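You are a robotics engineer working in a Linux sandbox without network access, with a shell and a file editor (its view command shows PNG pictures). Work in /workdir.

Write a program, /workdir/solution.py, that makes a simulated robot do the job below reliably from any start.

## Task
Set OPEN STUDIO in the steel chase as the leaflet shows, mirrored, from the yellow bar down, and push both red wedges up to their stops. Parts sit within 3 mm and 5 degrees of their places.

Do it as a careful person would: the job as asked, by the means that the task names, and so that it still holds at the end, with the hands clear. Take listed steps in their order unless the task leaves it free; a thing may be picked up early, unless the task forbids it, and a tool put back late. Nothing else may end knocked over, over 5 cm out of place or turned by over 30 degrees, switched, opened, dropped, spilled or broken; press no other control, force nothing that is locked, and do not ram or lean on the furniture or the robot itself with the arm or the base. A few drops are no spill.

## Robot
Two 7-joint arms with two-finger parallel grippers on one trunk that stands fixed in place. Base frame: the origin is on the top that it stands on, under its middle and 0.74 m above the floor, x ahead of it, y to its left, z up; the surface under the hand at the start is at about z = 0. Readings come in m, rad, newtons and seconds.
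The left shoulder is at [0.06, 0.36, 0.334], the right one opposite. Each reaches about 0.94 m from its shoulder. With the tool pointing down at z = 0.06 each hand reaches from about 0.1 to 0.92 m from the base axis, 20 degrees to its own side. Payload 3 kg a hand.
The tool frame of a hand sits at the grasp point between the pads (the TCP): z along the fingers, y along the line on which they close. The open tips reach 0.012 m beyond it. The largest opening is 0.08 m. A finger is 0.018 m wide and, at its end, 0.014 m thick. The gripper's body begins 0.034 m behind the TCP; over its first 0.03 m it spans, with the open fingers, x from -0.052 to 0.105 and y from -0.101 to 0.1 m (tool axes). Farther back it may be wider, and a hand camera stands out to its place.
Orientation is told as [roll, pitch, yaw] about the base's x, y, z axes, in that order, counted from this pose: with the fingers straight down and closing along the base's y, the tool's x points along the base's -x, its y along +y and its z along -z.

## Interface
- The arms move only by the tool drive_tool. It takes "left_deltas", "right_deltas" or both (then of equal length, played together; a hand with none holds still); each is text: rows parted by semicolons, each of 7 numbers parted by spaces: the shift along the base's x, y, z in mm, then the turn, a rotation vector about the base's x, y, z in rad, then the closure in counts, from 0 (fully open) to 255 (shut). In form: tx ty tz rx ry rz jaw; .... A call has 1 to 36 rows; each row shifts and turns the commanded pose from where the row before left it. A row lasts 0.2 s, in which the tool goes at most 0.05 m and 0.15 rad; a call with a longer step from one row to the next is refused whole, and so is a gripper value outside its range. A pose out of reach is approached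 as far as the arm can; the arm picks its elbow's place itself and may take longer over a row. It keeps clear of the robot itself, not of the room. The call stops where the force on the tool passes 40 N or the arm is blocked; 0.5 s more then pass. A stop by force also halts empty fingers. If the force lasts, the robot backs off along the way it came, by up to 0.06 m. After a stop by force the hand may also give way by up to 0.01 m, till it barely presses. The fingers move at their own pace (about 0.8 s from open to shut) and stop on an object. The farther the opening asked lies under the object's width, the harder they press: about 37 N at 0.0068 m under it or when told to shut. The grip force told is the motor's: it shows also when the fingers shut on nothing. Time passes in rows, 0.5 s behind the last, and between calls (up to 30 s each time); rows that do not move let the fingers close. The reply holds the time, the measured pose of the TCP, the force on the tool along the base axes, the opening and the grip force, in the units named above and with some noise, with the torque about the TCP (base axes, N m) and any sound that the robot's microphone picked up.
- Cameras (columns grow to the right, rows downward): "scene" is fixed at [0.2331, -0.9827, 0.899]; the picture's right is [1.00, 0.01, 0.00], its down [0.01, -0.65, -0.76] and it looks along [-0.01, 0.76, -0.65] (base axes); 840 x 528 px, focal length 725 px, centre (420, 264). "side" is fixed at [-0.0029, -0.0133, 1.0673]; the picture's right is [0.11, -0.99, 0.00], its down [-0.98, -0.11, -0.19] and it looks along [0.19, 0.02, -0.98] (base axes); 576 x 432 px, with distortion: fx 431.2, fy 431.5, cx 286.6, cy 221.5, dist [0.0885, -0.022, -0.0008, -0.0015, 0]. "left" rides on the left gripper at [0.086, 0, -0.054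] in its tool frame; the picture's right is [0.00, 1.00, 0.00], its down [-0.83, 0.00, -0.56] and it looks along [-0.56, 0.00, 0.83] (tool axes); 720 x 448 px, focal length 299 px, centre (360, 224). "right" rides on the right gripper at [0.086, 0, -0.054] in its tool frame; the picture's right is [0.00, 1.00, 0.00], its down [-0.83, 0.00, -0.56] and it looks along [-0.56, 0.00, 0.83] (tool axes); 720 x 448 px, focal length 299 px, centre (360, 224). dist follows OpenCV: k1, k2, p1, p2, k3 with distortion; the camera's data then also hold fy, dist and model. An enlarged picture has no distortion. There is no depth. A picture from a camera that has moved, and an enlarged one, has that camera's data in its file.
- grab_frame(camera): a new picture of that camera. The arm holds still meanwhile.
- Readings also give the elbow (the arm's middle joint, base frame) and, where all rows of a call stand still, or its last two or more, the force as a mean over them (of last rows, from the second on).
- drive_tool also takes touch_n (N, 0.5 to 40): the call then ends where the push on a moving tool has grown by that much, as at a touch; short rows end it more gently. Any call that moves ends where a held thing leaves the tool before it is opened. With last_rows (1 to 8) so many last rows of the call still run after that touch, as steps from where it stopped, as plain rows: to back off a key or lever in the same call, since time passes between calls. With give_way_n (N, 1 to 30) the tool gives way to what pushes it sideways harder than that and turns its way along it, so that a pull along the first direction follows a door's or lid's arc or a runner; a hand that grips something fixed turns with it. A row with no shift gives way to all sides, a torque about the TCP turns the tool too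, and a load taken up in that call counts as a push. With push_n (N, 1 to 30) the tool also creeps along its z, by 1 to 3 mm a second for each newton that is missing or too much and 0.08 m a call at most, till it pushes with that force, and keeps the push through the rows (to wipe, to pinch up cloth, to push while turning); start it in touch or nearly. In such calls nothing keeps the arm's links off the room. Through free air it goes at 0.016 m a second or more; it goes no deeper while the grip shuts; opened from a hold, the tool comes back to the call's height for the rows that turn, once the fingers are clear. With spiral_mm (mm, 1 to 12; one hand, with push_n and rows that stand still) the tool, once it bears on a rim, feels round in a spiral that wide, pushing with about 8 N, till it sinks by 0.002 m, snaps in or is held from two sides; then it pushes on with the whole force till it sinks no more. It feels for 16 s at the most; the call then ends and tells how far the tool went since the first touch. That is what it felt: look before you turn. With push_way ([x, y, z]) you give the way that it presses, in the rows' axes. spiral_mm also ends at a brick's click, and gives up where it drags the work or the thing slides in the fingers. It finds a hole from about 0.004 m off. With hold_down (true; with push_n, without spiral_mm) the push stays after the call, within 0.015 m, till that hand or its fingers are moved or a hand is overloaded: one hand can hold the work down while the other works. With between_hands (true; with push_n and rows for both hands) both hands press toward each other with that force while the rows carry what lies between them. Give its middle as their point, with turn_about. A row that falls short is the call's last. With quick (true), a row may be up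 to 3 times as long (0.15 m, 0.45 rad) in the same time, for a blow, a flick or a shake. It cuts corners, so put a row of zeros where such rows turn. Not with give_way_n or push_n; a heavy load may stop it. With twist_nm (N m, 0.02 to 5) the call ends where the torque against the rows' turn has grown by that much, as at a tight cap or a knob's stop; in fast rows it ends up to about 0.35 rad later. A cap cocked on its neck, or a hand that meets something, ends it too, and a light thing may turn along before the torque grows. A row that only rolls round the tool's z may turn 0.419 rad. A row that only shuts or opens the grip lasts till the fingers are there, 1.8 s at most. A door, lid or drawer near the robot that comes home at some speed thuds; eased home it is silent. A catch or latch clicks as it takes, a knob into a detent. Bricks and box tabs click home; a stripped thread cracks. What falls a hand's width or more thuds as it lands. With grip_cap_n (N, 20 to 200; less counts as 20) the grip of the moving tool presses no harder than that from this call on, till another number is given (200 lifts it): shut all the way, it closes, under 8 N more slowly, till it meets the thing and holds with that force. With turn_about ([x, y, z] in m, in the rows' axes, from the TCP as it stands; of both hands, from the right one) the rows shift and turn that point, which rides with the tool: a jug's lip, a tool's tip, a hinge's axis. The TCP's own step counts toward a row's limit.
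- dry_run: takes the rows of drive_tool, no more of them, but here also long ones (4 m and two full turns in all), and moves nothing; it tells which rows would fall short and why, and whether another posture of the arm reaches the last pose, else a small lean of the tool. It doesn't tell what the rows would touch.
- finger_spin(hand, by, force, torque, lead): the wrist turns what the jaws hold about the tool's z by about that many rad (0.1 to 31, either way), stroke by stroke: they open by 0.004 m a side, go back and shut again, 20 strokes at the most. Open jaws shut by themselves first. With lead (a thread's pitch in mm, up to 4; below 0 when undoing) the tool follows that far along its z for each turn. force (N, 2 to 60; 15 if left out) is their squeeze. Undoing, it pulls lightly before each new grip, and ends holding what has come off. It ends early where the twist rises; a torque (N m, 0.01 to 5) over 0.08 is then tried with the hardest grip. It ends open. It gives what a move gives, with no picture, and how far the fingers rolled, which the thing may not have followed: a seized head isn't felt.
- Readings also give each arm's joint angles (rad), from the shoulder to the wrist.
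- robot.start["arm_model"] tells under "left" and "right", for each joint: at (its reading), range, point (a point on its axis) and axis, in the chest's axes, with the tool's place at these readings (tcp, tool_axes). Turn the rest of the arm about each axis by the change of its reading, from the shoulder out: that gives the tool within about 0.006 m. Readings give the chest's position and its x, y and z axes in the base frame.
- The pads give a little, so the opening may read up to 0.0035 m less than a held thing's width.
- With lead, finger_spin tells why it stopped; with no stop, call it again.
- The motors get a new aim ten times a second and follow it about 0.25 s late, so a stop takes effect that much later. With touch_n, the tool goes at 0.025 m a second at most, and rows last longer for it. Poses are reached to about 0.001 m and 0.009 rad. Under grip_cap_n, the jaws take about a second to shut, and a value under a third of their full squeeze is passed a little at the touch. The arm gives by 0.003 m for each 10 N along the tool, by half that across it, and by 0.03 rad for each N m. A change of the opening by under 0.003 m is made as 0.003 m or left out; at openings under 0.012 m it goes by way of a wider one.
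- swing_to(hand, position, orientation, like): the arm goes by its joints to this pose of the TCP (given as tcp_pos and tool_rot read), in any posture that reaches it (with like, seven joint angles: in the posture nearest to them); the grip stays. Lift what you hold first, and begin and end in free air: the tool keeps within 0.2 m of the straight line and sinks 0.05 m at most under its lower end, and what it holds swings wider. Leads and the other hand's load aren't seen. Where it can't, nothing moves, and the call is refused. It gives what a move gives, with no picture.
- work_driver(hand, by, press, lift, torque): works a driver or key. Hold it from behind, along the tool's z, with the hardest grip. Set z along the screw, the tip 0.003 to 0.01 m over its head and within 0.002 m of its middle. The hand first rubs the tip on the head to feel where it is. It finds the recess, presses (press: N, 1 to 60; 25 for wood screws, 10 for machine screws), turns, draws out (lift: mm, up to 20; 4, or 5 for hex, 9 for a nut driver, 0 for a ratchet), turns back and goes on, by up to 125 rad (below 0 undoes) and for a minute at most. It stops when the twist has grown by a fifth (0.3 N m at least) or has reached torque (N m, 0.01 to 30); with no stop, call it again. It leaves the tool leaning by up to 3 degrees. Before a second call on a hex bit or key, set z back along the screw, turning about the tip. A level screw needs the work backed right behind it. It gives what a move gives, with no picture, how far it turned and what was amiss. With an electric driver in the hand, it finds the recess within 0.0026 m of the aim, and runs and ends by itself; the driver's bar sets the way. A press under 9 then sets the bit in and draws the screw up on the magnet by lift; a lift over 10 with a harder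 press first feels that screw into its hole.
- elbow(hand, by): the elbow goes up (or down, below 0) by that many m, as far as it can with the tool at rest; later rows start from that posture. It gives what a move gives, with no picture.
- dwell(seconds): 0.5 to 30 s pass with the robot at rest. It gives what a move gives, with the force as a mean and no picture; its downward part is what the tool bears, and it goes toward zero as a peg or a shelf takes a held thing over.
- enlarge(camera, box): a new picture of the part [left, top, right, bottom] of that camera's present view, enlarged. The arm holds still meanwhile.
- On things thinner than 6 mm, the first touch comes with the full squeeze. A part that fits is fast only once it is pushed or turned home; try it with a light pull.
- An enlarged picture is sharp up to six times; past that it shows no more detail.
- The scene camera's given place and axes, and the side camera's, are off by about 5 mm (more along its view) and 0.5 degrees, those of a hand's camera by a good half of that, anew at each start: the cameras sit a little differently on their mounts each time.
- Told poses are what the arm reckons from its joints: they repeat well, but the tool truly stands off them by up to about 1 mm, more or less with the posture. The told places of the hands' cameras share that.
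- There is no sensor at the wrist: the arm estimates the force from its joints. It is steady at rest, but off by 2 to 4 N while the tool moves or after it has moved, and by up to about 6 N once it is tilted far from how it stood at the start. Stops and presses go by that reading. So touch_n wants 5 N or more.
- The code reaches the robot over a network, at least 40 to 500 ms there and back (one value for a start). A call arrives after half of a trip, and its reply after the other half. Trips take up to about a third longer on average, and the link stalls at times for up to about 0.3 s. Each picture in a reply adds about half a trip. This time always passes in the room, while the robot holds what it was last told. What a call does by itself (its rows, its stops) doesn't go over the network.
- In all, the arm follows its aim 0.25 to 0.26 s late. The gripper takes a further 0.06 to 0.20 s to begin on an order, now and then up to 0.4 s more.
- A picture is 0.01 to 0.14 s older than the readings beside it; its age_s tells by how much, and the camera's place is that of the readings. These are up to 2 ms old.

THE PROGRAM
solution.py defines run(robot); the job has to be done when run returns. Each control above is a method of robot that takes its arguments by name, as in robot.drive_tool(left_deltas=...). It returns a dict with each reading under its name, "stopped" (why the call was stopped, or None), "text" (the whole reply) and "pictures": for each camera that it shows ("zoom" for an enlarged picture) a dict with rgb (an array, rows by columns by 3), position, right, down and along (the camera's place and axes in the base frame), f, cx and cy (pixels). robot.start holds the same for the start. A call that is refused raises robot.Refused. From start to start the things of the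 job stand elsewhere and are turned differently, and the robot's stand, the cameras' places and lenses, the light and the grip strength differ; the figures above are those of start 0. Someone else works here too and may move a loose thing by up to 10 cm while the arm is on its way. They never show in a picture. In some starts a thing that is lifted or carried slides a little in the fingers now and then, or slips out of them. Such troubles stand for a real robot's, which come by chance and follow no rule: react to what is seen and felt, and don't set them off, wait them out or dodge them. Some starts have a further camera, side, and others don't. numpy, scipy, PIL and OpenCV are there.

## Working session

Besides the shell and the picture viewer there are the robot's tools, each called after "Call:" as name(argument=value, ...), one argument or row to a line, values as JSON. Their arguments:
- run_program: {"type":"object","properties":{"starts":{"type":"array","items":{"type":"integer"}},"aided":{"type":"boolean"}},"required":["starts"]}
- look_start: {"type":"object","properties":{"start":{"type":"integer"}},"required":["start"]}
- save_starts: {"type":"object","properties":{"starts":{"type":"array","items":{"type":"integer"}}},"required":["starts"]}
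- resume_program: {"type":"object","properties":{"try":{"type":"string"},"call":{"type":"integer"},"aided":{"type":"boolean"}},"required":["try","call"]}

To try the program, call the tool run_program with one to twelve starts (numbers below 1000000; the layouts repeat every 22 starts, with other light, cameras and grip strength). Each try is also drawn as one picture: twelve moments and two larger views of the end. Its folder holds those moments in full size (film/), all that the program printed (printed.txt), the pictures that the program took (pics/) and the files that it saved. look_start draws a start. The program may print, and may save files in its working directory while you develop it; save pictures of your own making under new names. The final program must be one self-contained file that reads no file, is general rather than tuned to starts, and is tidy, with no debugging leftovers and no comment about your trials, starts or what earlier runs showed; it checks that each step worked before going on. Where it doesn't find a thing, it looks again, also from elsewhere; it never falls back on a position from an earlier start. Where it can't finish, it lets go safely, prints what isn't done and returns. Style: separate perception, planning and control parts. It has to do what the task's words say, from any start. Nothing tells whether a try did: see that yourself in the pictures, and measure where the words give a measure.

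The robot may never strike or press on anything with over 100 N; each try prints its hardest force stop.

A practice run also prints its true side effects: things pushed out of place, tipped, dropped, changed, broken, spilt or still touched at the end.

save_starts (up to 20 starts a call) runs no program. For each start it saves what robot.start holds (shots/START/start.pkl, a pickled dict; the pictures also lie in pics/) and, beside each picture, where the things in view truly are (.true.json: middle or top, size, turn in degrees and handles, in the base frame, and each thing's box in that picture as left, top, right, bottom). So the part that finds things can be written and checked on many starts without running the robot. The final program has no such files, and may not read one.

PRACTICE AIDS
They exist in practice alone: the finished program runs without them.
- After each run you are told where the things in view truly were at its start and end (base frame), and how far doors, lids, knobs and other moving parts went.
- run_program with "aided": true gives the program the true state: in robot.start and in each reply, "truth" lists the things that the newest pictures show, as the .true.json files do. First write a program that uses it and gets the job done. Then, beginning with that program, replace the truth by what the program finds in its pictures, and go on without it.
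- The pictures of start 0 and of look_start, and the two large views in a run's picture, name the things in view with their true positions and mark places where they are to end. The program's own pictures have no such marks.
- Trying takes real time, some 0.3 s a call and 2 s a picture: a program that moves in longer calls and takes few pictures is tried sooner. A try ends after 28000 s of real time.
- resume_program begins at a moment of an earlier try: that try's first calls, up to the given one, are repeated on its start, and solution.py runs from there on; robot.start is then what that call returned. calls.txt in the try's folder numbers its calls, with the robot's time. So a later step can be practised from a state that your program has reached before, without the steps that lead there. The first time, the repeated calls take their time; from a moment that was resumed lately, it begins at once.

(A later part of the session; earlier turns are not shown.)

Call:
run_program(
  starts=[13,0,5,2],
)

```text
start 13: the program ran to its end; ended at 950 s after 587 calls; force stops 0; side effects: none; picture: runs/015_start13/film.png
truly, at the start (base frame, m): spacing block middle [0.273, -0.094, 0.021], turned -155.0 degrees; letter o sort middle [0.321, 0.251, 0.024], turned -90.0 degrees; letter p sort middle [0.31, 0.327, 0.024], turned -64.0 degrees; letter e sort middle [0.134, 0.126, 0.012], turned -2.0 degrees; letter n sort middle [0.458, 0.327, 0.024], turned 133.0 degrees; spacing block middle [0.475, -0.146, 0.016], turned -139.0 degrees; letter s sort middle [0.429, 0.114, 0.024], turned -153.0 degrees; letter t sort middle [0.222, 0.244, 0.024], turned -160.0 degrees; letter u sort middle [0.424, -0.03, 0.024], turned 177.0 degrees;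 letter d sort middle [0.441, 0.253, 0.024], turned 5.0 degrees; letter i sort middle [0.135, 0.005, 0.012], turned -79.0 degrees; letter o sort middle [0.306, 0.416, 0.024], turned -44.0 degrees; reglet strip middle [0.162, -0.126, 0.018], turned -25.0 degrees; stepped foot stick middle [0.314, -0.298, 0.019], turned 5.0 degrees; quoin wedge middle [0.402, -0.218, 0.023], turned 23.0 degrees; quoin wedge middle [0.283, -0.216, 0.023], turned -100.0 degrees
truly, at the end (base frame, m): spacing block middle [0.346, -0.009, 0.025], turned -90.0 degrees; letter o sort middle [0.346, 0.018, 0.028], turned -90.0 degrees; letter p sort middle [0.346, 0.046, 0.028], turned -90.0 degrees; letter e sort middle [0.346, 0.071, 0.028], turned -90.0 degrees; letter n sort middle [0.346, 0.099, 0.028], turned 90.0 degrees; spacing block middle [0.346, 0.127, 0.025], turned -90.0 degrees; letter s sort middle [0.286, -0.006, 0.028], turned -90.0 degrees; letter t sort middle [0.286, 0.022, 0.028], turned -90.0 degrees; letter u sort middle [0.286, 0.05, 0.028], turned -90.0 degrees; letter d sort middle [0.286, 0.08, 0.028], turned -90.0 degrees; letter i sort middle [0.286, 0.101, 0.028], turned 90.0 degrees; letter o sort middle [0.286, 0.122, 0.028], turned -90.0 degrees; reglet strip middle [0.316, 0.06, 0.024], turned 90.0 degrees; stepped foot stick middle [0.248, 0.059, 0.023], turned -90.0 degrees; quoin wedge middle [0.234, 0.013, 0.027], turned -90.0 degrees; quoin wedge middle [0.234, 0.092, 0.027], turned -90.0 degrees
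463s Trouble: the right hand stopped 4 mm and 0 degrees short; trying again.
567s Trouble: the right hand stopped 4 mm and 1 degrees short; trying again.
650s Trouble: a swing of the left arm was refused: it found no way there; nothing moved; trying again.
678s Trouble: the left hand was stopped: stopped in row 9 (left hand): the force on the tool changed by as much as was asked; the commanded pose now lies o
746s Trouble: there is no clear way for the right hand; trying again.
823s Trouble: the right hand was stopped: stopped in row 8 (right hand): the force on the tool changed by as much as was asked; the commanded pose now lies
950s OPEN STUDIO is set and both wedges are at their stops.

start 0: the program ran to its end; ended at 171 s after 73 calls; force stops 0; side effects: none; picture: runs/015_start0/film.png
truly, at the start (base frame, m): spacing block middle [0.409, -0.148, 0.021], turned -80.0 degrees; letter o sort middle [0.437, 0.163, 0.024], turned 94.0 degrees; letter p sort middle [0.473, 0.356, 0.02], turned 129.0 degrees; letter e sort middle [0.123, 0.172, 0.012], turned -171.0 degrees; letter n sort middle [0.379, 0.439, 0.018], turned -120.0 degrees; spacing block middle [0.397, -0.068, 0.021], turned -115.0 degrees; letter s sort middle [0.43, 0.051, 0.024], turned -4.0 degrees; letter t sort middle [0.153, 0.269, 0.014], turned 157.0 degrees; letter u sort middle [0.351, 0.197, 0.024], turned -169.0 degrees; letter d sort middle [0.433, 0.273, 0.024], turned 156.0 degrees; letter i sort middle [0.143, 0.012, 0.012], turned 50.0 degrees; letter o sort middle [0.36, 0.316, 0.024], turned 115.0 degrees; reglet strip middle [0.139, -0.231, 0.008], turned 71.0 degrees; stepped foot stick middle [0.272, -0.18, 0.019], turned -90.0 degrees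; quoin wedge middle [0.386, -0.242, 0.023], turned 145.0 degrees; quoin wedge middle [0.323, -0.321, 0.017], turned 72.0 degrees
truly, at the end (base frame, m): spacing block middle [0.409, -0.148, 0.021], turned -80.0 degrees; letter o sort middle [0.42, 0.116, 0.024], turned 106.0 degrees; letter p sort middle [0.473, 0.356, 0.02], turned 129.0 degrees; letter e sort middle [0.123, 0.172, 0.012], turned -171.0 degrees; letter n sort middle [0.379, 0.439, 0.018], turned -120.0 degrees; spacing block middle [0.346, -0.008, 0.025], turned -90.0 degrees; letter s sort middle [0.43, 0.051, 0.024], turned -4.0 degrees; letter t sort middle [0.153, 0.269, 0.014], turned 157.0 degrees; letter u sort middle [0.351, 0.197, 0.024], turned -169.0 degrees; letter d sort middle [0.433, 0.273, 0.024], turned 156.0 degrees; letter i sort middle [0.143, 0.012, 0.012], turned 50.0 degrees; letter o sort middle [0.36, 0.316, 0.024], turned 115.0 degrees; reglet strip middle [0.139, -0.231, 0.008], turned 71.0 degrees; stepped foot stick middle [0.272, -0.18, 0.019], turned -90.0 degrees; quoin wedge middle [0.386, -0.242, 0.023], turned 145.0 degrees; quoin wedge middle [0.323, -0.321, 0.017], turned 72.0 degrees
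rying again.
170s Trouble: there is no clear way for the left hand; trying again.
170s Trouble: there is no clear way for the left hand; trying again.
170s Trouble: there is no clear way for the left hand; trying again.
170s Trouble: there is no clear way for the left hand; trying again.
170s Trouble: there is no clear way for the left hand; trying again.
170s Trouble: there is no clear way for the left hand; trying again.
170s Trouble: there is no clear way for the left hand; trying again.
170s Trouble: there is no clear way for the left hand; trying again.
170s Trouble: there is no clear way for the left hand; trying again.
170s Trouble: there is no clear way for the left hand; trying again.
170s Trouble: there is no clear way for the left hand; trying again.
170s Trouble: there is no clear way for the left hand; trying again.
170s Trouble: there is no clear way for the left hand; trying again.
170s Trouble: there is no clear way for the left hand; trying again.
170s Trouble: there is no clear way for the left hand; trying again.
170s Trouble: there is no clear way for the left hand; trying again.
170s Trouble: there is no clear way for the left hand; trying again.
170s Trouble: there is no clear way for the left hand; trying again.
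170s Trouble: there is no clear way for the left hand; trying again.
170s Trouble: there is no clear way for the left hand; trying again.
170s Trouble: there is no clear way for the left hand; trying again.
170s Trouble: there is no clear way for the left hand; trying again.
170s Trouble: there is no clear way for the left hand; trying again.
170s Trouble: there is no clear way for the left hand; trying again.
170s Trouble: there is no clear way for the left hand; trying again.
170s Trouble: there is no clear way for the left hand; trying again.
170s Trouble: there is no clear way for the left hand; trying again.
170s Trouble: there is no clear way for the left hand; trying again.
170s Trouble: there is no clear way for the left hand; trying again.
170s Trouble: there is no clear way for the left hand; trying again.
170s Trouble: there is no clear way for the left hand; trying again.
170s Trouble: there is no clear way for the left hand; trying again.
170s Trouble: there is no clear way for the left hand; trying again.
170s Trouble: there is no clear way for the left hand; trying again.
170s Giving up: too many steps went wrong.
170s Not in place: O, P, E, N, spacing block, reglet, S, T, U, D, I, O, foot stick, wedge, wedge.

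start 5: the program ran to its end; ended at 1403 s after 831 calls; force stops 0; side effects: none; picture: runs/015_start5/film.png
truly, at the start (base frame, m): spacing block middle [0.336, -0.167, 0.021], turned 153.0 degrees; letter o sort middle [0.378, 0.157, 0.024], turned 165.0 degrees; letter p sort middle [0.482, 0.261, 0.018], turned -96.0 degrees; letter e sort middle [0.225, 0.157, 0.024], turned -145.0 degrees; letter n sort middle [0.317, 0.293, 0.024], turned -106.0 degrees; spacing block middle [0.438, -0.087, 0.021], turned 82.0 degrees; letter s sort middle [0.471, 0.149, 0.02], turned 46.0 degrees; letter t sort middle [0.149, 0.192, 0.012], turned 73.0 degrees; letter u sort middle [0.432, 0.024, 0.024], turned -34.0 degrees; letter d sort middle [0.409, 0.24, 0.024], turned 22.0 degrees; letter i sort middle [0.152, -0.177, 0.012], turned 113.0 degrees; letter o sort middle [0.454, 0.336, 0.024], turned -27.0 degrees; reglet strip middle [0.215, -0.23, 0.02], turned -90.0 degrees; stepped foot stick middle [0.272, -0.23, 0.019], turned -90.0 degrees; quoin wedge middle [0.327, -0.32, 0.023], turned 3.0 degrees; quoin wedge middle [0.435, -0.279, 0.023], turned -22.0 degrees
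truly, at the end (base frame, m): spacing block middle [0.346, -0.059, 0.025], turned 90.0 degrees; letter o sort middle [0.268, 0.114, 0.035], turned 13.0 degrees; letter p sort middle [0.346, -0.004, 0.028], turned -90.0 degrees; letter e sort middle [0.346, 0.021, 0.028], turned -90.0 degrees; letter n sort middle [0.346, 0.049, 0.028], turned -90.0 degrees; spacing block middle [0.346, 0.077, 0.025], turned 90.0 degrees; letter s sort middle [0.286, -0.056, 0.028], turned -90.0 degrees; letter t sort middle [0.286, -0.028, 0.028], turned -90.0 degrees; letter u sort middle [0.286, 0.0, 0.028], turned -90.0 degrees; letter d sort middle [0.286, 0.029, 0.028], turned -90.0 degrees; letter i sort middle [0.286, 0.05, 0.028], turned -90.0 degrees; letter o sort middle [0.346, -0.032, 0.028], turned -90.0 degrees; reglet strip middle [0.316, 0.01, 0.024], turned -90.0 degrees; stepped foot stick middle [0.272, -0.23, 0.019], turned -90.0 degrees; quoin wedge middle [0.327, -0.32, 0.023], turned 3.0 degrees; quoin wedge middle [0.435, -0.279, 0.023], turned -22.0 degrees
easured one; trying again.
1403s Trouble: there is no clear way for the left hand; trying again.
1403s Trouble: there is no clear way for the left hand; trying again.
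1403s Trouble: there is no clear way for the left hand; trying again.
1403s Trouble: there is no clear way for the left hand; trying again.
1403s Trouble: there is no clear way for the left hand; trying again.
1403s Trouble: there is no clear way for the left hand; trying again.
1403s Trouble: there is no clear way for the left hand; trying again.
1403s Trouble: there is no clear way for the left hand; trying again.
1403s Trouble: there is no clear way for the left hand; trying again.
1403s Trouble: there is no clear way for the left hand; trying again.
1403s Trouble: there is no clear way for the left hand; trying again.
1403s Trouble: there is no clear way for the left hand; trying again.
1403s Trouble: there is no clear way for the left hand; trying again.
1403s Trouble: there is no clear way for the left hand; trying again.
1403s Trouble: there is no clear way for the left hand; trying again.
1403s Trouble: there is no clear way for the left hand; trying again.
1403s Trouble: there is no clear way for the left hand; trying again.
1403s Trouble: there is no clear way for the left hand; trying again.
1403s Trouble: there is no clear way for the left hand; trying again.
1403s Trouble: there is no clear way for the left hand; trying again.
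1403s Trouble: there is no clear way for the left hand; trying again.
1403s Trouble: there is no clear way for the left hand; trying again.
1403s Trouble: there is no clear way for the left hand; trying again.
1403s Trouble: there is no clear way for the left hand; trying again.
1403s Trouble: there is no clear way for the left hand; trying again.
1403s Trouble: there is no clear way for the left hand; trying again.
1403s Trouble: there is no clear way for the left hand; trying again.
1403s Trouble: there is no clear way for the left hand; trying again.
1403s Trouble: there is no clear way for the left hand; trying again.
1403s Trouble: there is no clear way for the left hand; trying again.
1403s Trouble: there is no clear way for the left hand; trying again.
1403s Trouble: there is no clear way for the left hand; trying again.
1403s Trouble: there is no clear way for the left hand; trying again.
1403s Trouble: there is no clear way for the left hand; trying again.
1403s Giving up: too many steps went wrong.
1403s Not in place: O, foot stick, wedge, wedge.

start 2: the program ran to its end; ended at 1203 s after 1117 calls; force stops 0; side effects: forme quoin0 is still touched; picture: runs/015_start2/film.png
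truly, at the start (base frame, m): spacing block middle [0.295, 0.033, 0.021], turned -91.0 degrees; letter o sort middle [0.334, 0.371, 0.024], turned -90.0 degrees; letter p sort middle [0.406, 0.415, 0.024], turned -42.0 degrees; letter e sort middle [0.13, 0.15, 0.012], turned -152.0 degrees; letter n sort middle [0.489, 0.412, 0.012], turned -163.0 degrees; spacing block middle [0.456, -0.004, 0.021], turned -151.0 degrees; letter s sort middle [0.484, 0.08, 0.016], turned -21.0 degrees; letter t sort middle [0.196, 0.293, 0.024], turned 154.0 degrees; letter u sort middle [0.477, 0.177, 0.012], turned -5.0 degrees; letter d sort middle [0.442, 0.346, 0.024], turned 83.0 degrees; letter i sort middle [0.159, 0.532, 0.012], turned -76.0 degrees; letter o sort middle [0.315, 0.513, 0.024], turned 100.0 degrees; reglet strip middle [0.159, -0.111, 0.015], turned -109.0 degrees; stepped foot stick middle [0.272, -0.08, 0.019], turned -90.0 degrees; quoin wedge middle [0.324, -0.216, 0.017], turned -113.0 degrees; quoin wedge middle [0.456, -0.075, 0.023], turned -50.0 degrees
truly, at the end (base frame, m): spacing block middle [0.346, 0.227, 0.025], turned -90.0 degrees; letter o sort middle [0.346, 0.118, 0.028], turned -90.0 degrees; letter p sort middle [0.346, 0.147, 0.028], turned -90.0 degrees; letter e sort middle [0.346, 0.172, 0.028], turned -90.0 degrees; letter n sort middle [0.346, 0.2, 0.028], turned 90.0 degrees; spacing block middle [0.346, 0.092, 0.025], turned -90.0 degrees; letter s sort middle [0.286, 0.094, 0.028], turned -90.0 degrees; letter t sort middle [0.286, 0.122, 0.028], turned -90.0 degrees; letter u sort middle [0.286, 0.15, 0.028], turned -90.0 degrees; letter d sort middle [0.286, 0.18, 0.028], turned -90.0 degrees; letter i sort middle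 [0.286, 0.201, 0.028], turned -90.0 degrees; letter o sort middle [0.286, 0.222, 0.028], turned -90.0 degrees; reglet strip middle [0.316, 0.16, 0.024], turned -90.0 degrees; stepped foot stick middle [0.247, 0.159, 0.023], turned -90.0 degrees; quoin wedge middle [0.372, -0.096, 0.286], turned -71.0 degrees; quoin wedge middle [0.233, 0.113, 0.027], turned -90.0 degrees
142s Trouble: a swing of the right arm was refused: it found no way there; nothing moved; trying again.
1144s Trouble: a swing of the right arm was refused: it found no way there; nothing moved; trying again.
1147s Trouble: a swing of the right arm was refused: it found no way there; nothing moved; trying again.
1149s Trouble: a swing of the right arm was refused: it found no way there; nothing moved; trying again.
1152s Trouble: a swing of the right arm was refused: it found no way there; nothing moved; trying again.
1154s Trouble: a swing of the right arm was refused: it found no way there; nothing moved; trying again.
1157s Trouble: a swing of the right arm was refused: it found no way there; nothing moved; trying again.
1160s Trouble: a swing of the right arm was refused: it found no way there; nothing moved; trying again.
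1162s Trouble: a swing of the right arm was refused: it found no way there; nothing moved; trying again.
1165s Trouble: a swing of the right arm was refused: it found no way there; nothing moved; trying again.
1168s Trouble: a swing of the right arm was refused: it found no way there; nothing moved; trying again.
1170s Trouble: a swing of the right arm was refused: it found no way there; nothing moved; trying again.
1173s Trouble: a swing of the right arm was refused: it found no way there; nothing moved; trying again.
1175s Trouble: a swing of the right arm was refused: it found no way there; nothing moved; trying again.
1178s Trouble: a swing of the right arm was refused: it found no way there; nothing moved; trying again.
1180s Trouble: a swing of the right arm was refused: it found no way there; nothing moved; trying again.
1183s Trouble: a swing of the right arm was refused: it found no way there; nothing moved; trying again.
1185s Trouble: a swing of the right arm was refused: it found no way there; nothing moved; trying again.
1188s Trouble: a swing of the right arm was refused: it found no way there; nothing moved; trying again.
1191s Trouble: a swing of the right arm was refused: it found no way there; nothing moved; trying again.
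1194s Trouble: a swing of the right arm was refused: it found no way there; nothing moved; trying again.
1196s Trouble: a swing of the right arm was refused: it found no way there; nothing moved; trying again.
1199s Trouble: a swing of the right arm was refused: it found no way there; nothing moved; trying again.
1199s Giving up: too many steps went wrong.
1202s Not in place: spacing block, wedge.
```

```bash
cd /workdir && ls && wc -l src/*.py
```

```text
build.py
dev
mont.py
pics
runs
shots
solution.py
src
start0
stats.py
   149 src/a_geometry.py
   235 src/b_things.py
   199 src/c1_views.py
   103 src/c2_fixtures.py
   310 src/c3_parts.py
   115 src/c4_bench.py
    62 src/d_kinematics.py
   166 src/e_body.py
   135 src/f_grasps.py
   223 src/g_moves.py
    93 src/h_control.py
   403 src/i_job.py
  2193 total
```

```bash
cd /workdir && cat src/a_geometry.py src/b_things.py
```

```text
import contextlib
import copy
import functools
import itertools
import math
from dataclasses import dataclass, field, replace

import cv2
import numpy as np
from scipy import ndimage
from scipy.optimize import least_squares
from scipy.spatial.transform import Rotation

# =====================================================================================
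# Geometry.  Lengths are in metres, angles in radians, poses are 4 x 4 matrices.
# =====================================================================================

MM = 1e-3
DEG = math.pi / 180
X, Y, Z = np.eye(3)


def rot(axis, angle=1.0):
    return Rotation.from_rotvec(np.asarray(axis, float) * angle).as_matrix()


def pose(position=(0, 0, 0), rotation=None):
    result = np.eye(4)
    result[:3, 3] = position
    if rotation is not None:
        result[:3, :3] = rotation
    return result


def turn(axis, angle):
    return pose(rotation=rot(axis, angle))


def inverse(frame):
    back = frame[:3, :3].T
    return pose(-back @ frame[:3, 3], back)


def apply(frame, points):
    return np.asarray(points, float) @ frame[:3, :3].T + frame[:3, 3]


def carried(frames, points):
    """Points as each of a stack of frames carries them."""
    return np.float32(points) @ np.float32(frames[..., :3, :3]).swapaxes(-1, -2) + np.float32(frames[..., None, :3, 3])


def stacked(positions, rotations):
    frames = np.tile(np.eye(4), (len(positions), 1, 1))
    frames[:, :3, :3], frames[:, :3, 3] = rotations, positions
    return frames


def shifted(frames, shift):
    frames = frames.copy()
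    frames[..., :3, 3] += shift
    return frames


def nudged(frame, step):
    """The frame shifted by step[:3] and turned about its own origin by step[3:]."""
    return pose(frame[:3, 3] + step[:3], rot(step[3:]) @ frame[:3, :3])


def difference(start, end):
    """The step that nudges start into end."""
    spin = Rotation.from_matrix(end[:3, :3] @ start[:3, :3].T).as_rotvec()
    return np.concatenate([end[:3, 3] - start[:3, 3], spin])


def apart(start, end):
    """Distance and angle between two poses."""
    step = difference(start, end)
    return np.linalg.norm(step[:3]), np.linalg.norm(step[3:])


def between(start, end, count):
    """Poses at equal steps on the straight way from start (left out) to end."""
    step = difference(start, end)
    return np.array([nudged(start, step * share) for share in np.arange(1, count + 1) / count])


def unit(vector):
    return vector / (np.linalg.norm(vector, axis=-1, keepdims=True) + 1e-12)


def turn_between(source, target):
    """The shortest rotation that takes one unit vector to another."""
    axis = np.cross(source, target)
    return rot(unit(axis), math.atan2(np.linalg.norm(axis), source @ target))


def heading(direction):
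    return math.atan2(direction[1], direction[0])


def rectangle(x0, x1, y0, y1):
    return np.array([(x0, y0), (x1, y0), (x1, y1), (x0, y1)], float)


def circle(x, y, radius):
    angles = np.arange(20) * math.pi / 10
    return np.column_stack([x + radius * np.cos(angles), y + radius * np.sin(angles)])


class Prism:
    """An outline (anticlockwise, in x and y) raised from z = low to z = high."""

    def __init__(self, outline, low, high):
        self.outline, self.low, self.high = np.asarray(outline, float), low, high
        count = len(self.outline)
        self.foot = np.column_stack([self.outline, np.full(count, low)])
        self.top = np.column_stack([self.outline, np.full(count, high)])
        self.corners = np.vstack([self.foot, self.top])
        self.sides = np.cross(unit(np.roll(self.foot, -1, 0) - self.foot), Z)
        self.normals = np.vstack([self.sides, Z, -Z])
        self.offsets = np.append((self.sides * self.foot).sum(1), [high, -low])

    def edges(self):
        """Each edge as its two ends and the normals of the two faces that meet in it."""
        for i, side in enumerate(self.sides):
            j = (i + 1) % len(self.sides)
            yield self.top[i], self.top[j], Z, side
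            yield self.foot[i], self.foot[j], -Z, side
            yield self.foot[j], self.top[j], side, self.sides[j]

    def distance(self, points):
        """Signed distance of points from a convex prism (never overestimated)."""
        return (points @ self.normals.T - self.offsets).max(-1)

    def blocks(self, points, eye):
        """Whether a convex prism lies between each point and the eye."""
        rate = (eye - points) @ self.normals.T
        room = self.offsets - points @ self.normals.T - 0.15 * MM
        share = room / np.where(abs(rate) < 1e-12, 1e-12, rate)
        enter = np.where(rate < 0, share, 0).max(1)
        leave = np.where(rate >= 0, share, 1).min(1)
        return enter < leave


def box(x0, x1, y0, y1, z0, z1):
    """A box, given in millimetres."""
    return Prism(rectangle(x0, x1, y0, y1) * MM, z0 * MM, z1 * MM)

# =====================================================================================
# The things of the job.  In each thing's own frame, as it lies in the finished forme,
# x points to the right, y to the yellow head bar and z up.
# =====================================================================================

SLAB_TOP, CHASE_FLOOR = 12 * MM, 16 * MM
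CHASE_WIDTH, CHASE_LENGTH, WALL_HEIGHT, WALL_THICKNESS = 159.2 * MM, 152.2 * MM, 14 * MM, 12 * MM
SORT_WIDTHS = dict(O=31, P=26, E=24, N=32, S=28, T=27, U=29, D=30, I=12, H=31, L=23)
STROKE = 6.7
ANY_EDGE, DARK_INSIDE = 0, 1


def arc(x, y, radius, start, end):
    angles = np.radians(np.linspace(start, end, 7))
    return list(zip(x + radius * np.cos(angles), y + radius * np.sin(angles)))


def glyph_strokes(letter):
    """The middle lines of a mirrored letter, in millimetres."""
    a, b = (SORT_WIDTHS[letter] - 3 - STROKE) / 2, 24 - STROKE / 2
    stem, other_stem = [(a, -24), (a, 24)], [(-a, -24), (-a, 24)]
    top, foot = [(-20, b), (20, b)], [(-20, -b), (20, -b)]
    return {
        "O": [arc(0, b - a, a, 0, 180) + arc(0, a - b, a, 180, 360) + [(a, b - a)]],
        "P": [stem, [(a, b)] + arc(6 - a, b - 6, 6, 90, 180) + arc(6 - a, 4, 6, 180, 270) + [(a, -2)]],
        "E": [stem, top, foot, [(a, 0), (-7.5, 0)]],
        "N": [stem, other_stem, [(-a - 1.5, -27), (a + 1.5, 27)]],
        "S": [arc(0, b - a, a, 180, 0) + [(5.6, 3), (-5.6, -3)] + arc(0, a - b, a, 180, 360)],
        "T": [top, [(0, -24), (0, 24)]],
        "U": [[(-a, 24)] + arc(0, a - b, a, 180, 360) + [(a, 24)]],
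        "D": [stem, [(a, b)] + arc(12 - a, b - 12, 12, 90, 180) + arc(12 - a, 12 - b, 12, 180, 270) + [(a, -b)]],
        "I": [[(0, -24), (0, 24)]],
        "H": [stem, other_stem, [(-a, 0), (a, 0)]],
        "L": [stem, foot],
    }[letter]


def glyph_outlines(letter):
    """The borders of the raised face of a sort, with the face to their left."""
    scale, half = 10, np.array([SORT_WIDTHS[letter] / 2 - 1.5, 24])
    face = np.zeros((2 * half[::-1] * scale).astype(int), np.uint8)
    for line in glyph_strokes(letter):
        line = (np.array(line, float) + half) * scale - 0.5
        for start, end in zip(line, line[1:]):
            aside = unit(end - start)[::-1] * (1, -1) * (STROKE * scale - 1) / 2
            cv2.fillConvexPoly(face, np.int32(np.round([start + aside, end + aside, end - aside, start - aside])), 1)
        for joint in np.int32(np.round(line[1:-1])):
            cv2.circle(face, tuple(joint), int(STROKE * scale / 2), 1, -1)
    borders, _ = cv2.findContours(face, cv2.RETR_LIST, cv2.CHAIN_APPROX_NONE)
    return [((cv2.approxPolyDP(border, 2.5, True)[::-1, 0] + 0.5) / scale - half) * MM
            for border in borders if cv2.contourArea(border) > scale ** 2]


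def covered(outlines, points, margin=0.0):
    """Which points (x, y) lie in the area that the outlines enclose, or within a margin of it."""
    depths = np.array([[cv2.pointPolygonTest(np.float32(outline / MM), tuple(point / MM), True)
                        for point in points] for outline in outlines]).reshape(len(outlines), len(points))
    return ((depths > 0).sum(0) % 2 == 1) | (abs(depths) < margin / MM).any(0)


class Edges:
    """Points along edges, each with its direction, the normals of its two faces and its look."""

    def __init__(self, edges, pitch=3 * MM):
        rows = []
        for start, end, first, second, look in edges:
            count = max(1, round(math.dist(start, end) / pitch))
            for share in (np.arange(count) + 0.5) / count:
                rows.append([*(start + share * (end - start)), *unit(end - start), *first, *second, look])
        rows = np.array(rows)
        self.points, self.ways, self.first, self.second = (rows[:, i:i + 3] for i in range(0, 12, 3))
        self.looks = rows[:, 12]


def plain(edges):
    return [(*edge, ANY_EDGE) for edge in edges]


class Kind:
    """The shape and colour of a part, about the middle of the box that bounds it.

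    Its pinches are the blocks within it that can be gripped, each with the axis to close along.
    """

    def __init__(self, name, colour, outline, height, pieces=(), letter=False, half_turns=(), pinches=()):
        self.name, self.colour = name, colour
        outline = np.array(outline, float) * MM
        self.size = np.append(np.ptp(outline, axis=0), height * MM)
        low, high = -self.size[2] / 2, self.size[2] / 2
        self.solids = [Prism(np.array(piece) * MM, low, high) for piece in pieces] or [Prism(outline, low, high)]
        self.glyph = glyph_outlines(name) if letter else []
        self.body = Prism(outline, low, high - 2.5 * MM * letter)
        self.corners = Prism(outline, low, high).corners
        self.pinches = pinches or [pinch for pinch in ((self.body, 0), (self.body, 1), (self.solids[0], 2))
                                   if self.size[pinch[1]] < 60 * MM]
        self.self_screens = self.solids if pieces else [self.body] * letter
        self.symmetries = [np.eye(4)] + [turn(axis, math.pi) for axis in half_turns]
        edges = plain(self.body.edges())
        for border in self.glyph:
            edges += [(*edge, DARK_INSIDE) for edge in Prism(border, self.body.high, high).edges()
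                      if edge[0][2] == edge[1][2]]
        self.edges = Edges(edges)
        self.frame_points = np.vstack([self.corners, Edges(plain(Prism(outline, low, high).edges()), 7 * MM).points])
        self.skin, self.skin_normals, self.skin_areas, self.skin_inked = self.sample_skin(3.4 * MM)
        self.skin_faces = np.float32(self.skin_normals @ self.body.normals.T > 0.999)

    def sample_skin(self, pitch):
        """Points spread over all faces: their places, normals, areas and whether they are inked."""
        def steps(length):
            count = max(2, round(length / pitch))
            return (np.arange(count) + 0.5) / count

        body, rows = self.body, []
        plan = (np.array(list(itertools.product(steps(self.size[0]), steps(self.size[1])))) - 0.5) * self.size[:2]
        cell = self.size[0] * self.size[1] / len(plan)
        plan = plan[covered([body.outline], plan)]
        for point, inked in zip(plan, covered(self.glyph, plan)):
            rows += [[*point, self.size[2] / 2 if inked else body.high, *Z, cell, inked], [*point, body.low, *-Z, cell, 0]]
        for start, end, normal in zip(body.foot, np.roll(body.foot, -1, 0), body.sides):
            length, height = math.dist(start, end), body.high - body.low
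            shares = list(itertools.product(steps(length), steps(height)))
            for along, up in shares:
                rows.append([*(start + along * (end - start) + up * height * Z), *normal, length * height / len(shares), 0])
            if self.glyph:
                rim = start + steps(length)[:, None] * (end - start) + (height + 1.25 * MM) * Z - 2 * MM * normal
                for point in rim[covered(self.glyph, rim[:, :2], 2 * MM)]:
                    rows.append([*point, *normal, length * 2.5 * MM / len(rim), 1])
        rows = np.array(rows)
        return rows[:, :3], rows[:, 3:6], rows[:, 6], rows[:, 7] > 0


def centred(width, length):
    return rectangle(-width / 2, width / 2, -length / 2, length / 2)


SORTS = {letter: Kind(letter, "boxwood", centred(width, 50), 23, letter=True, half_turns=[Z] * (letter in "ONSIH"))
         for letter, width in SORT_WIDTHS.items()}
SPACER = Kind("spacing block", "pale", centred(22, 50), 17, half_turns=[X, Y, Z])
REGLET = Kind("reglet", "pale", centred(157, 10), 16, half_turns=[X, Y, Z])
WEDGE = Kind("wedge", "red", [(-18, -14), (18, -14), (18, 9.5), (-18, 14)], 22,
             pinches=[(box(-18, 18, -14, 9.5, -11, 11), 0), (box(-12, 12, -14, 12, -11, 11), 1),
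                      (box(-18, 18, -14, 9.5, -11, 11), 2)])
STICK = Kind("foot stick", "brown",
             [(-78.5, 13.5), (-78.5, 3.5), (-14.5, -4.5), (-14.5, -13.5), (0, -13.5), (0, 3.5), (64, -4.5),
              (64, -13.5), (78.5, -13.5), (78.5, 13.5)], 14,
             pieces=[[(-78.5, 3.5), (-14.5, -4.5), (-14.5, 13.5), (-78.5, 13.5)], rectangle(-14.5, 0, -13.5, 13.5),
                     [(0, 3.5), (64, -4.5), (64, 13.5), (0, 13.5)], rectangle(64, 78.5, -13.5, 13.5)],
             pinches=[(box(-14.5, 0, -13.5, -4.5, -7, 7), 0), (box(-14.5, 0, -13.5, 13.5, -7, 7), 1),
                      (box(64, 78.5, -13.5, 13.5, -7, 7), 1), (box(-65, -35, 0, 13.5, -7, 7), 1),
                      (box(20, 45, -0.5, 13.5, -7, 7), 1), (box(-60, 60, 0, 13.5, -7, 7), 2)])


class Fixture:
    """Something that is seen and kept clear of, but never picked up."""

    def __init__(self, name, solids, edges=()):
        self.name, self.edges = name, Edges(plain(edges), 5 * MM) if edges else None
        self.solids = self.self_screens = solids


def chase_shape():
    """The chase, about the middle of its floor."""
    x, y, wall = CHASE_WIDTH / 2, CHASE_LENGTH / 2, WALL_THICKNESS
    bars = [(-x - wall, -x, -y - wall, y + wall), (x, x + wall, -y - wall, y + wall),
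            (-x, x, -y - wall, -y), (-x, x, y, y + wall)]
    outside = Prism(centred(2 * (x + wall), 2 * (y + wall)), SLAB_TOP - CHASE_FLOOR, WALL_HEIGHT)
    inside = list(Prism(centred(2 * x, 2 * y), 0, WALL_HEIGHT).edges())
    label = Prism(rectangle(-30, 30, -3.75, 3.75) * MM + (0, y + wall / 2), 0, WALL_HEIGHT)
    edges = list(outside.edges()) + [(start, end, Z, Z) for start, end, *_ in list(label.edges())[::3]]
    edges += [(start, end, Z, -side) for start, end, _, side in inside[::3]]
    solids = [Prism(rectangle(*bar), outside.low, WALL_HEIGHT) for bar in bars] + [Prism(outside.outline, outside.low, 0)]
    return Fixture("chase", solids, edges)


CHASE = chase_shape()
SLAB_BOX = box(-360, 360, -140, 140, -12, 0)
SLAB = Fixture("slab", [SLAB_BOX], list(SLAB_BOX.edges()))
LEAFLET = Fixture("leaflet", [Prism([(0, 0), (0.25, 0), (0.15, 0.26)], -0.212, 0.212)])
FINGER_SHAPE = Fixture("finger", [box(0, 16, -8, 13, -10, 10),
                                  Prism(np.array([(0, -36), (29, -36), (29, -21), (16, -6), (0, -6)]) * MM, -12 * MM, 12 * MM)])
TABLE = Fixture("table", [box(-500, 1200, -1200, 1200, -100, 0)])
ROBOT_FEET = Fixture("robot", [Prism(circle(0.06, y, 0.078), 0, 0.3) for y in (-0.36, 0.36)])
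MAST = Fixture("mast", [Prism(circle(0, 0, 0.052), 0, 0.085), box(-125, 75, -31, 31, 80, 120), Prism(circle(0, 0, 0.025), 0, 1.1)])
KEEP_CLEAR = Fixture("robot", [Prism(circle(0.067, y, 0.0965), 0.028, 0.19) for y in (-0.354, 0.354)])


@dataclass(eq=False)
class Thing:
    """Something at a pose.  Doubts are the kinds that a sort may be while it hasn't been read for sure."""
    kind: object
    pose: np.ndarray = field(default_factory=lambda: np.eye(4))
    doubts: tuple = ()
    inspected: bool = False

    @property
    def middle(self):
        return self.pose[:3, 3]

    @property
    def corners(self):
        return apply(self.pose, self.kind.corners)


@dataclass(eq=False)
class Slot:
    """A part's place in the chase (home), where it is lowered (entry) and where it is slid to in the grip."""
    kind: Kind
    home: np.ndarray
    entry: np.ndarray
    slide: np.ndarray


FINGER_ROOM, WEDGE_RUN, STICK_STOPS = 21 * MM, 22 * MM, (64 * MM, -14.5 * MM)


def forme():
    """The slots in the order of the leaflet.  Type reads mirrored, so each line starts on the right."""
    slots, right, head = [], CHASE_WIDTH / 2, CHASE_LENGTH / 2

    def add(kind, x, y, entry, slide=None):
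        home = pose([x, y, kind.size[2] / 2])
        slots.append(Slot(kind, home, shifted(home, entry), None if slide is None else shifted(home, slide)))

    for line in ([SPACER, *map(SORTS.get, "OPEN"), SPACER], [REGLET], [*map(SORTS.get, "STUDIO")]):
        edge, y = right, head - line[0].size[1] / 2
        for kind in line[:-1]:
            add(kind, edge - kind.size[0] / 2, y, -2.5 * MM * X - FINGER_ROOM * Y, -FINGER_ROOM * Y)
            edge -= kind.size[0]
        add(line[-1], (edge - right) / 2, y, -FINGER_ROOM * Y)
        head -= line[0].size[1]
    stick = right - STICK.size[0] / 2
    add(STICK, stick, head - STICK.size[1] / 2, -stick * X - 2.5 * MM * Y, np.zeros(3))
    for stop in STICK_STOPS:
        add(WEDGE, stick + stop - WEDGE.size[0] / 2, (WEDGE.size[1] - CHASE_LENGTH + MM) / 2, -WEDGE_RUN * X)
    return slots
```

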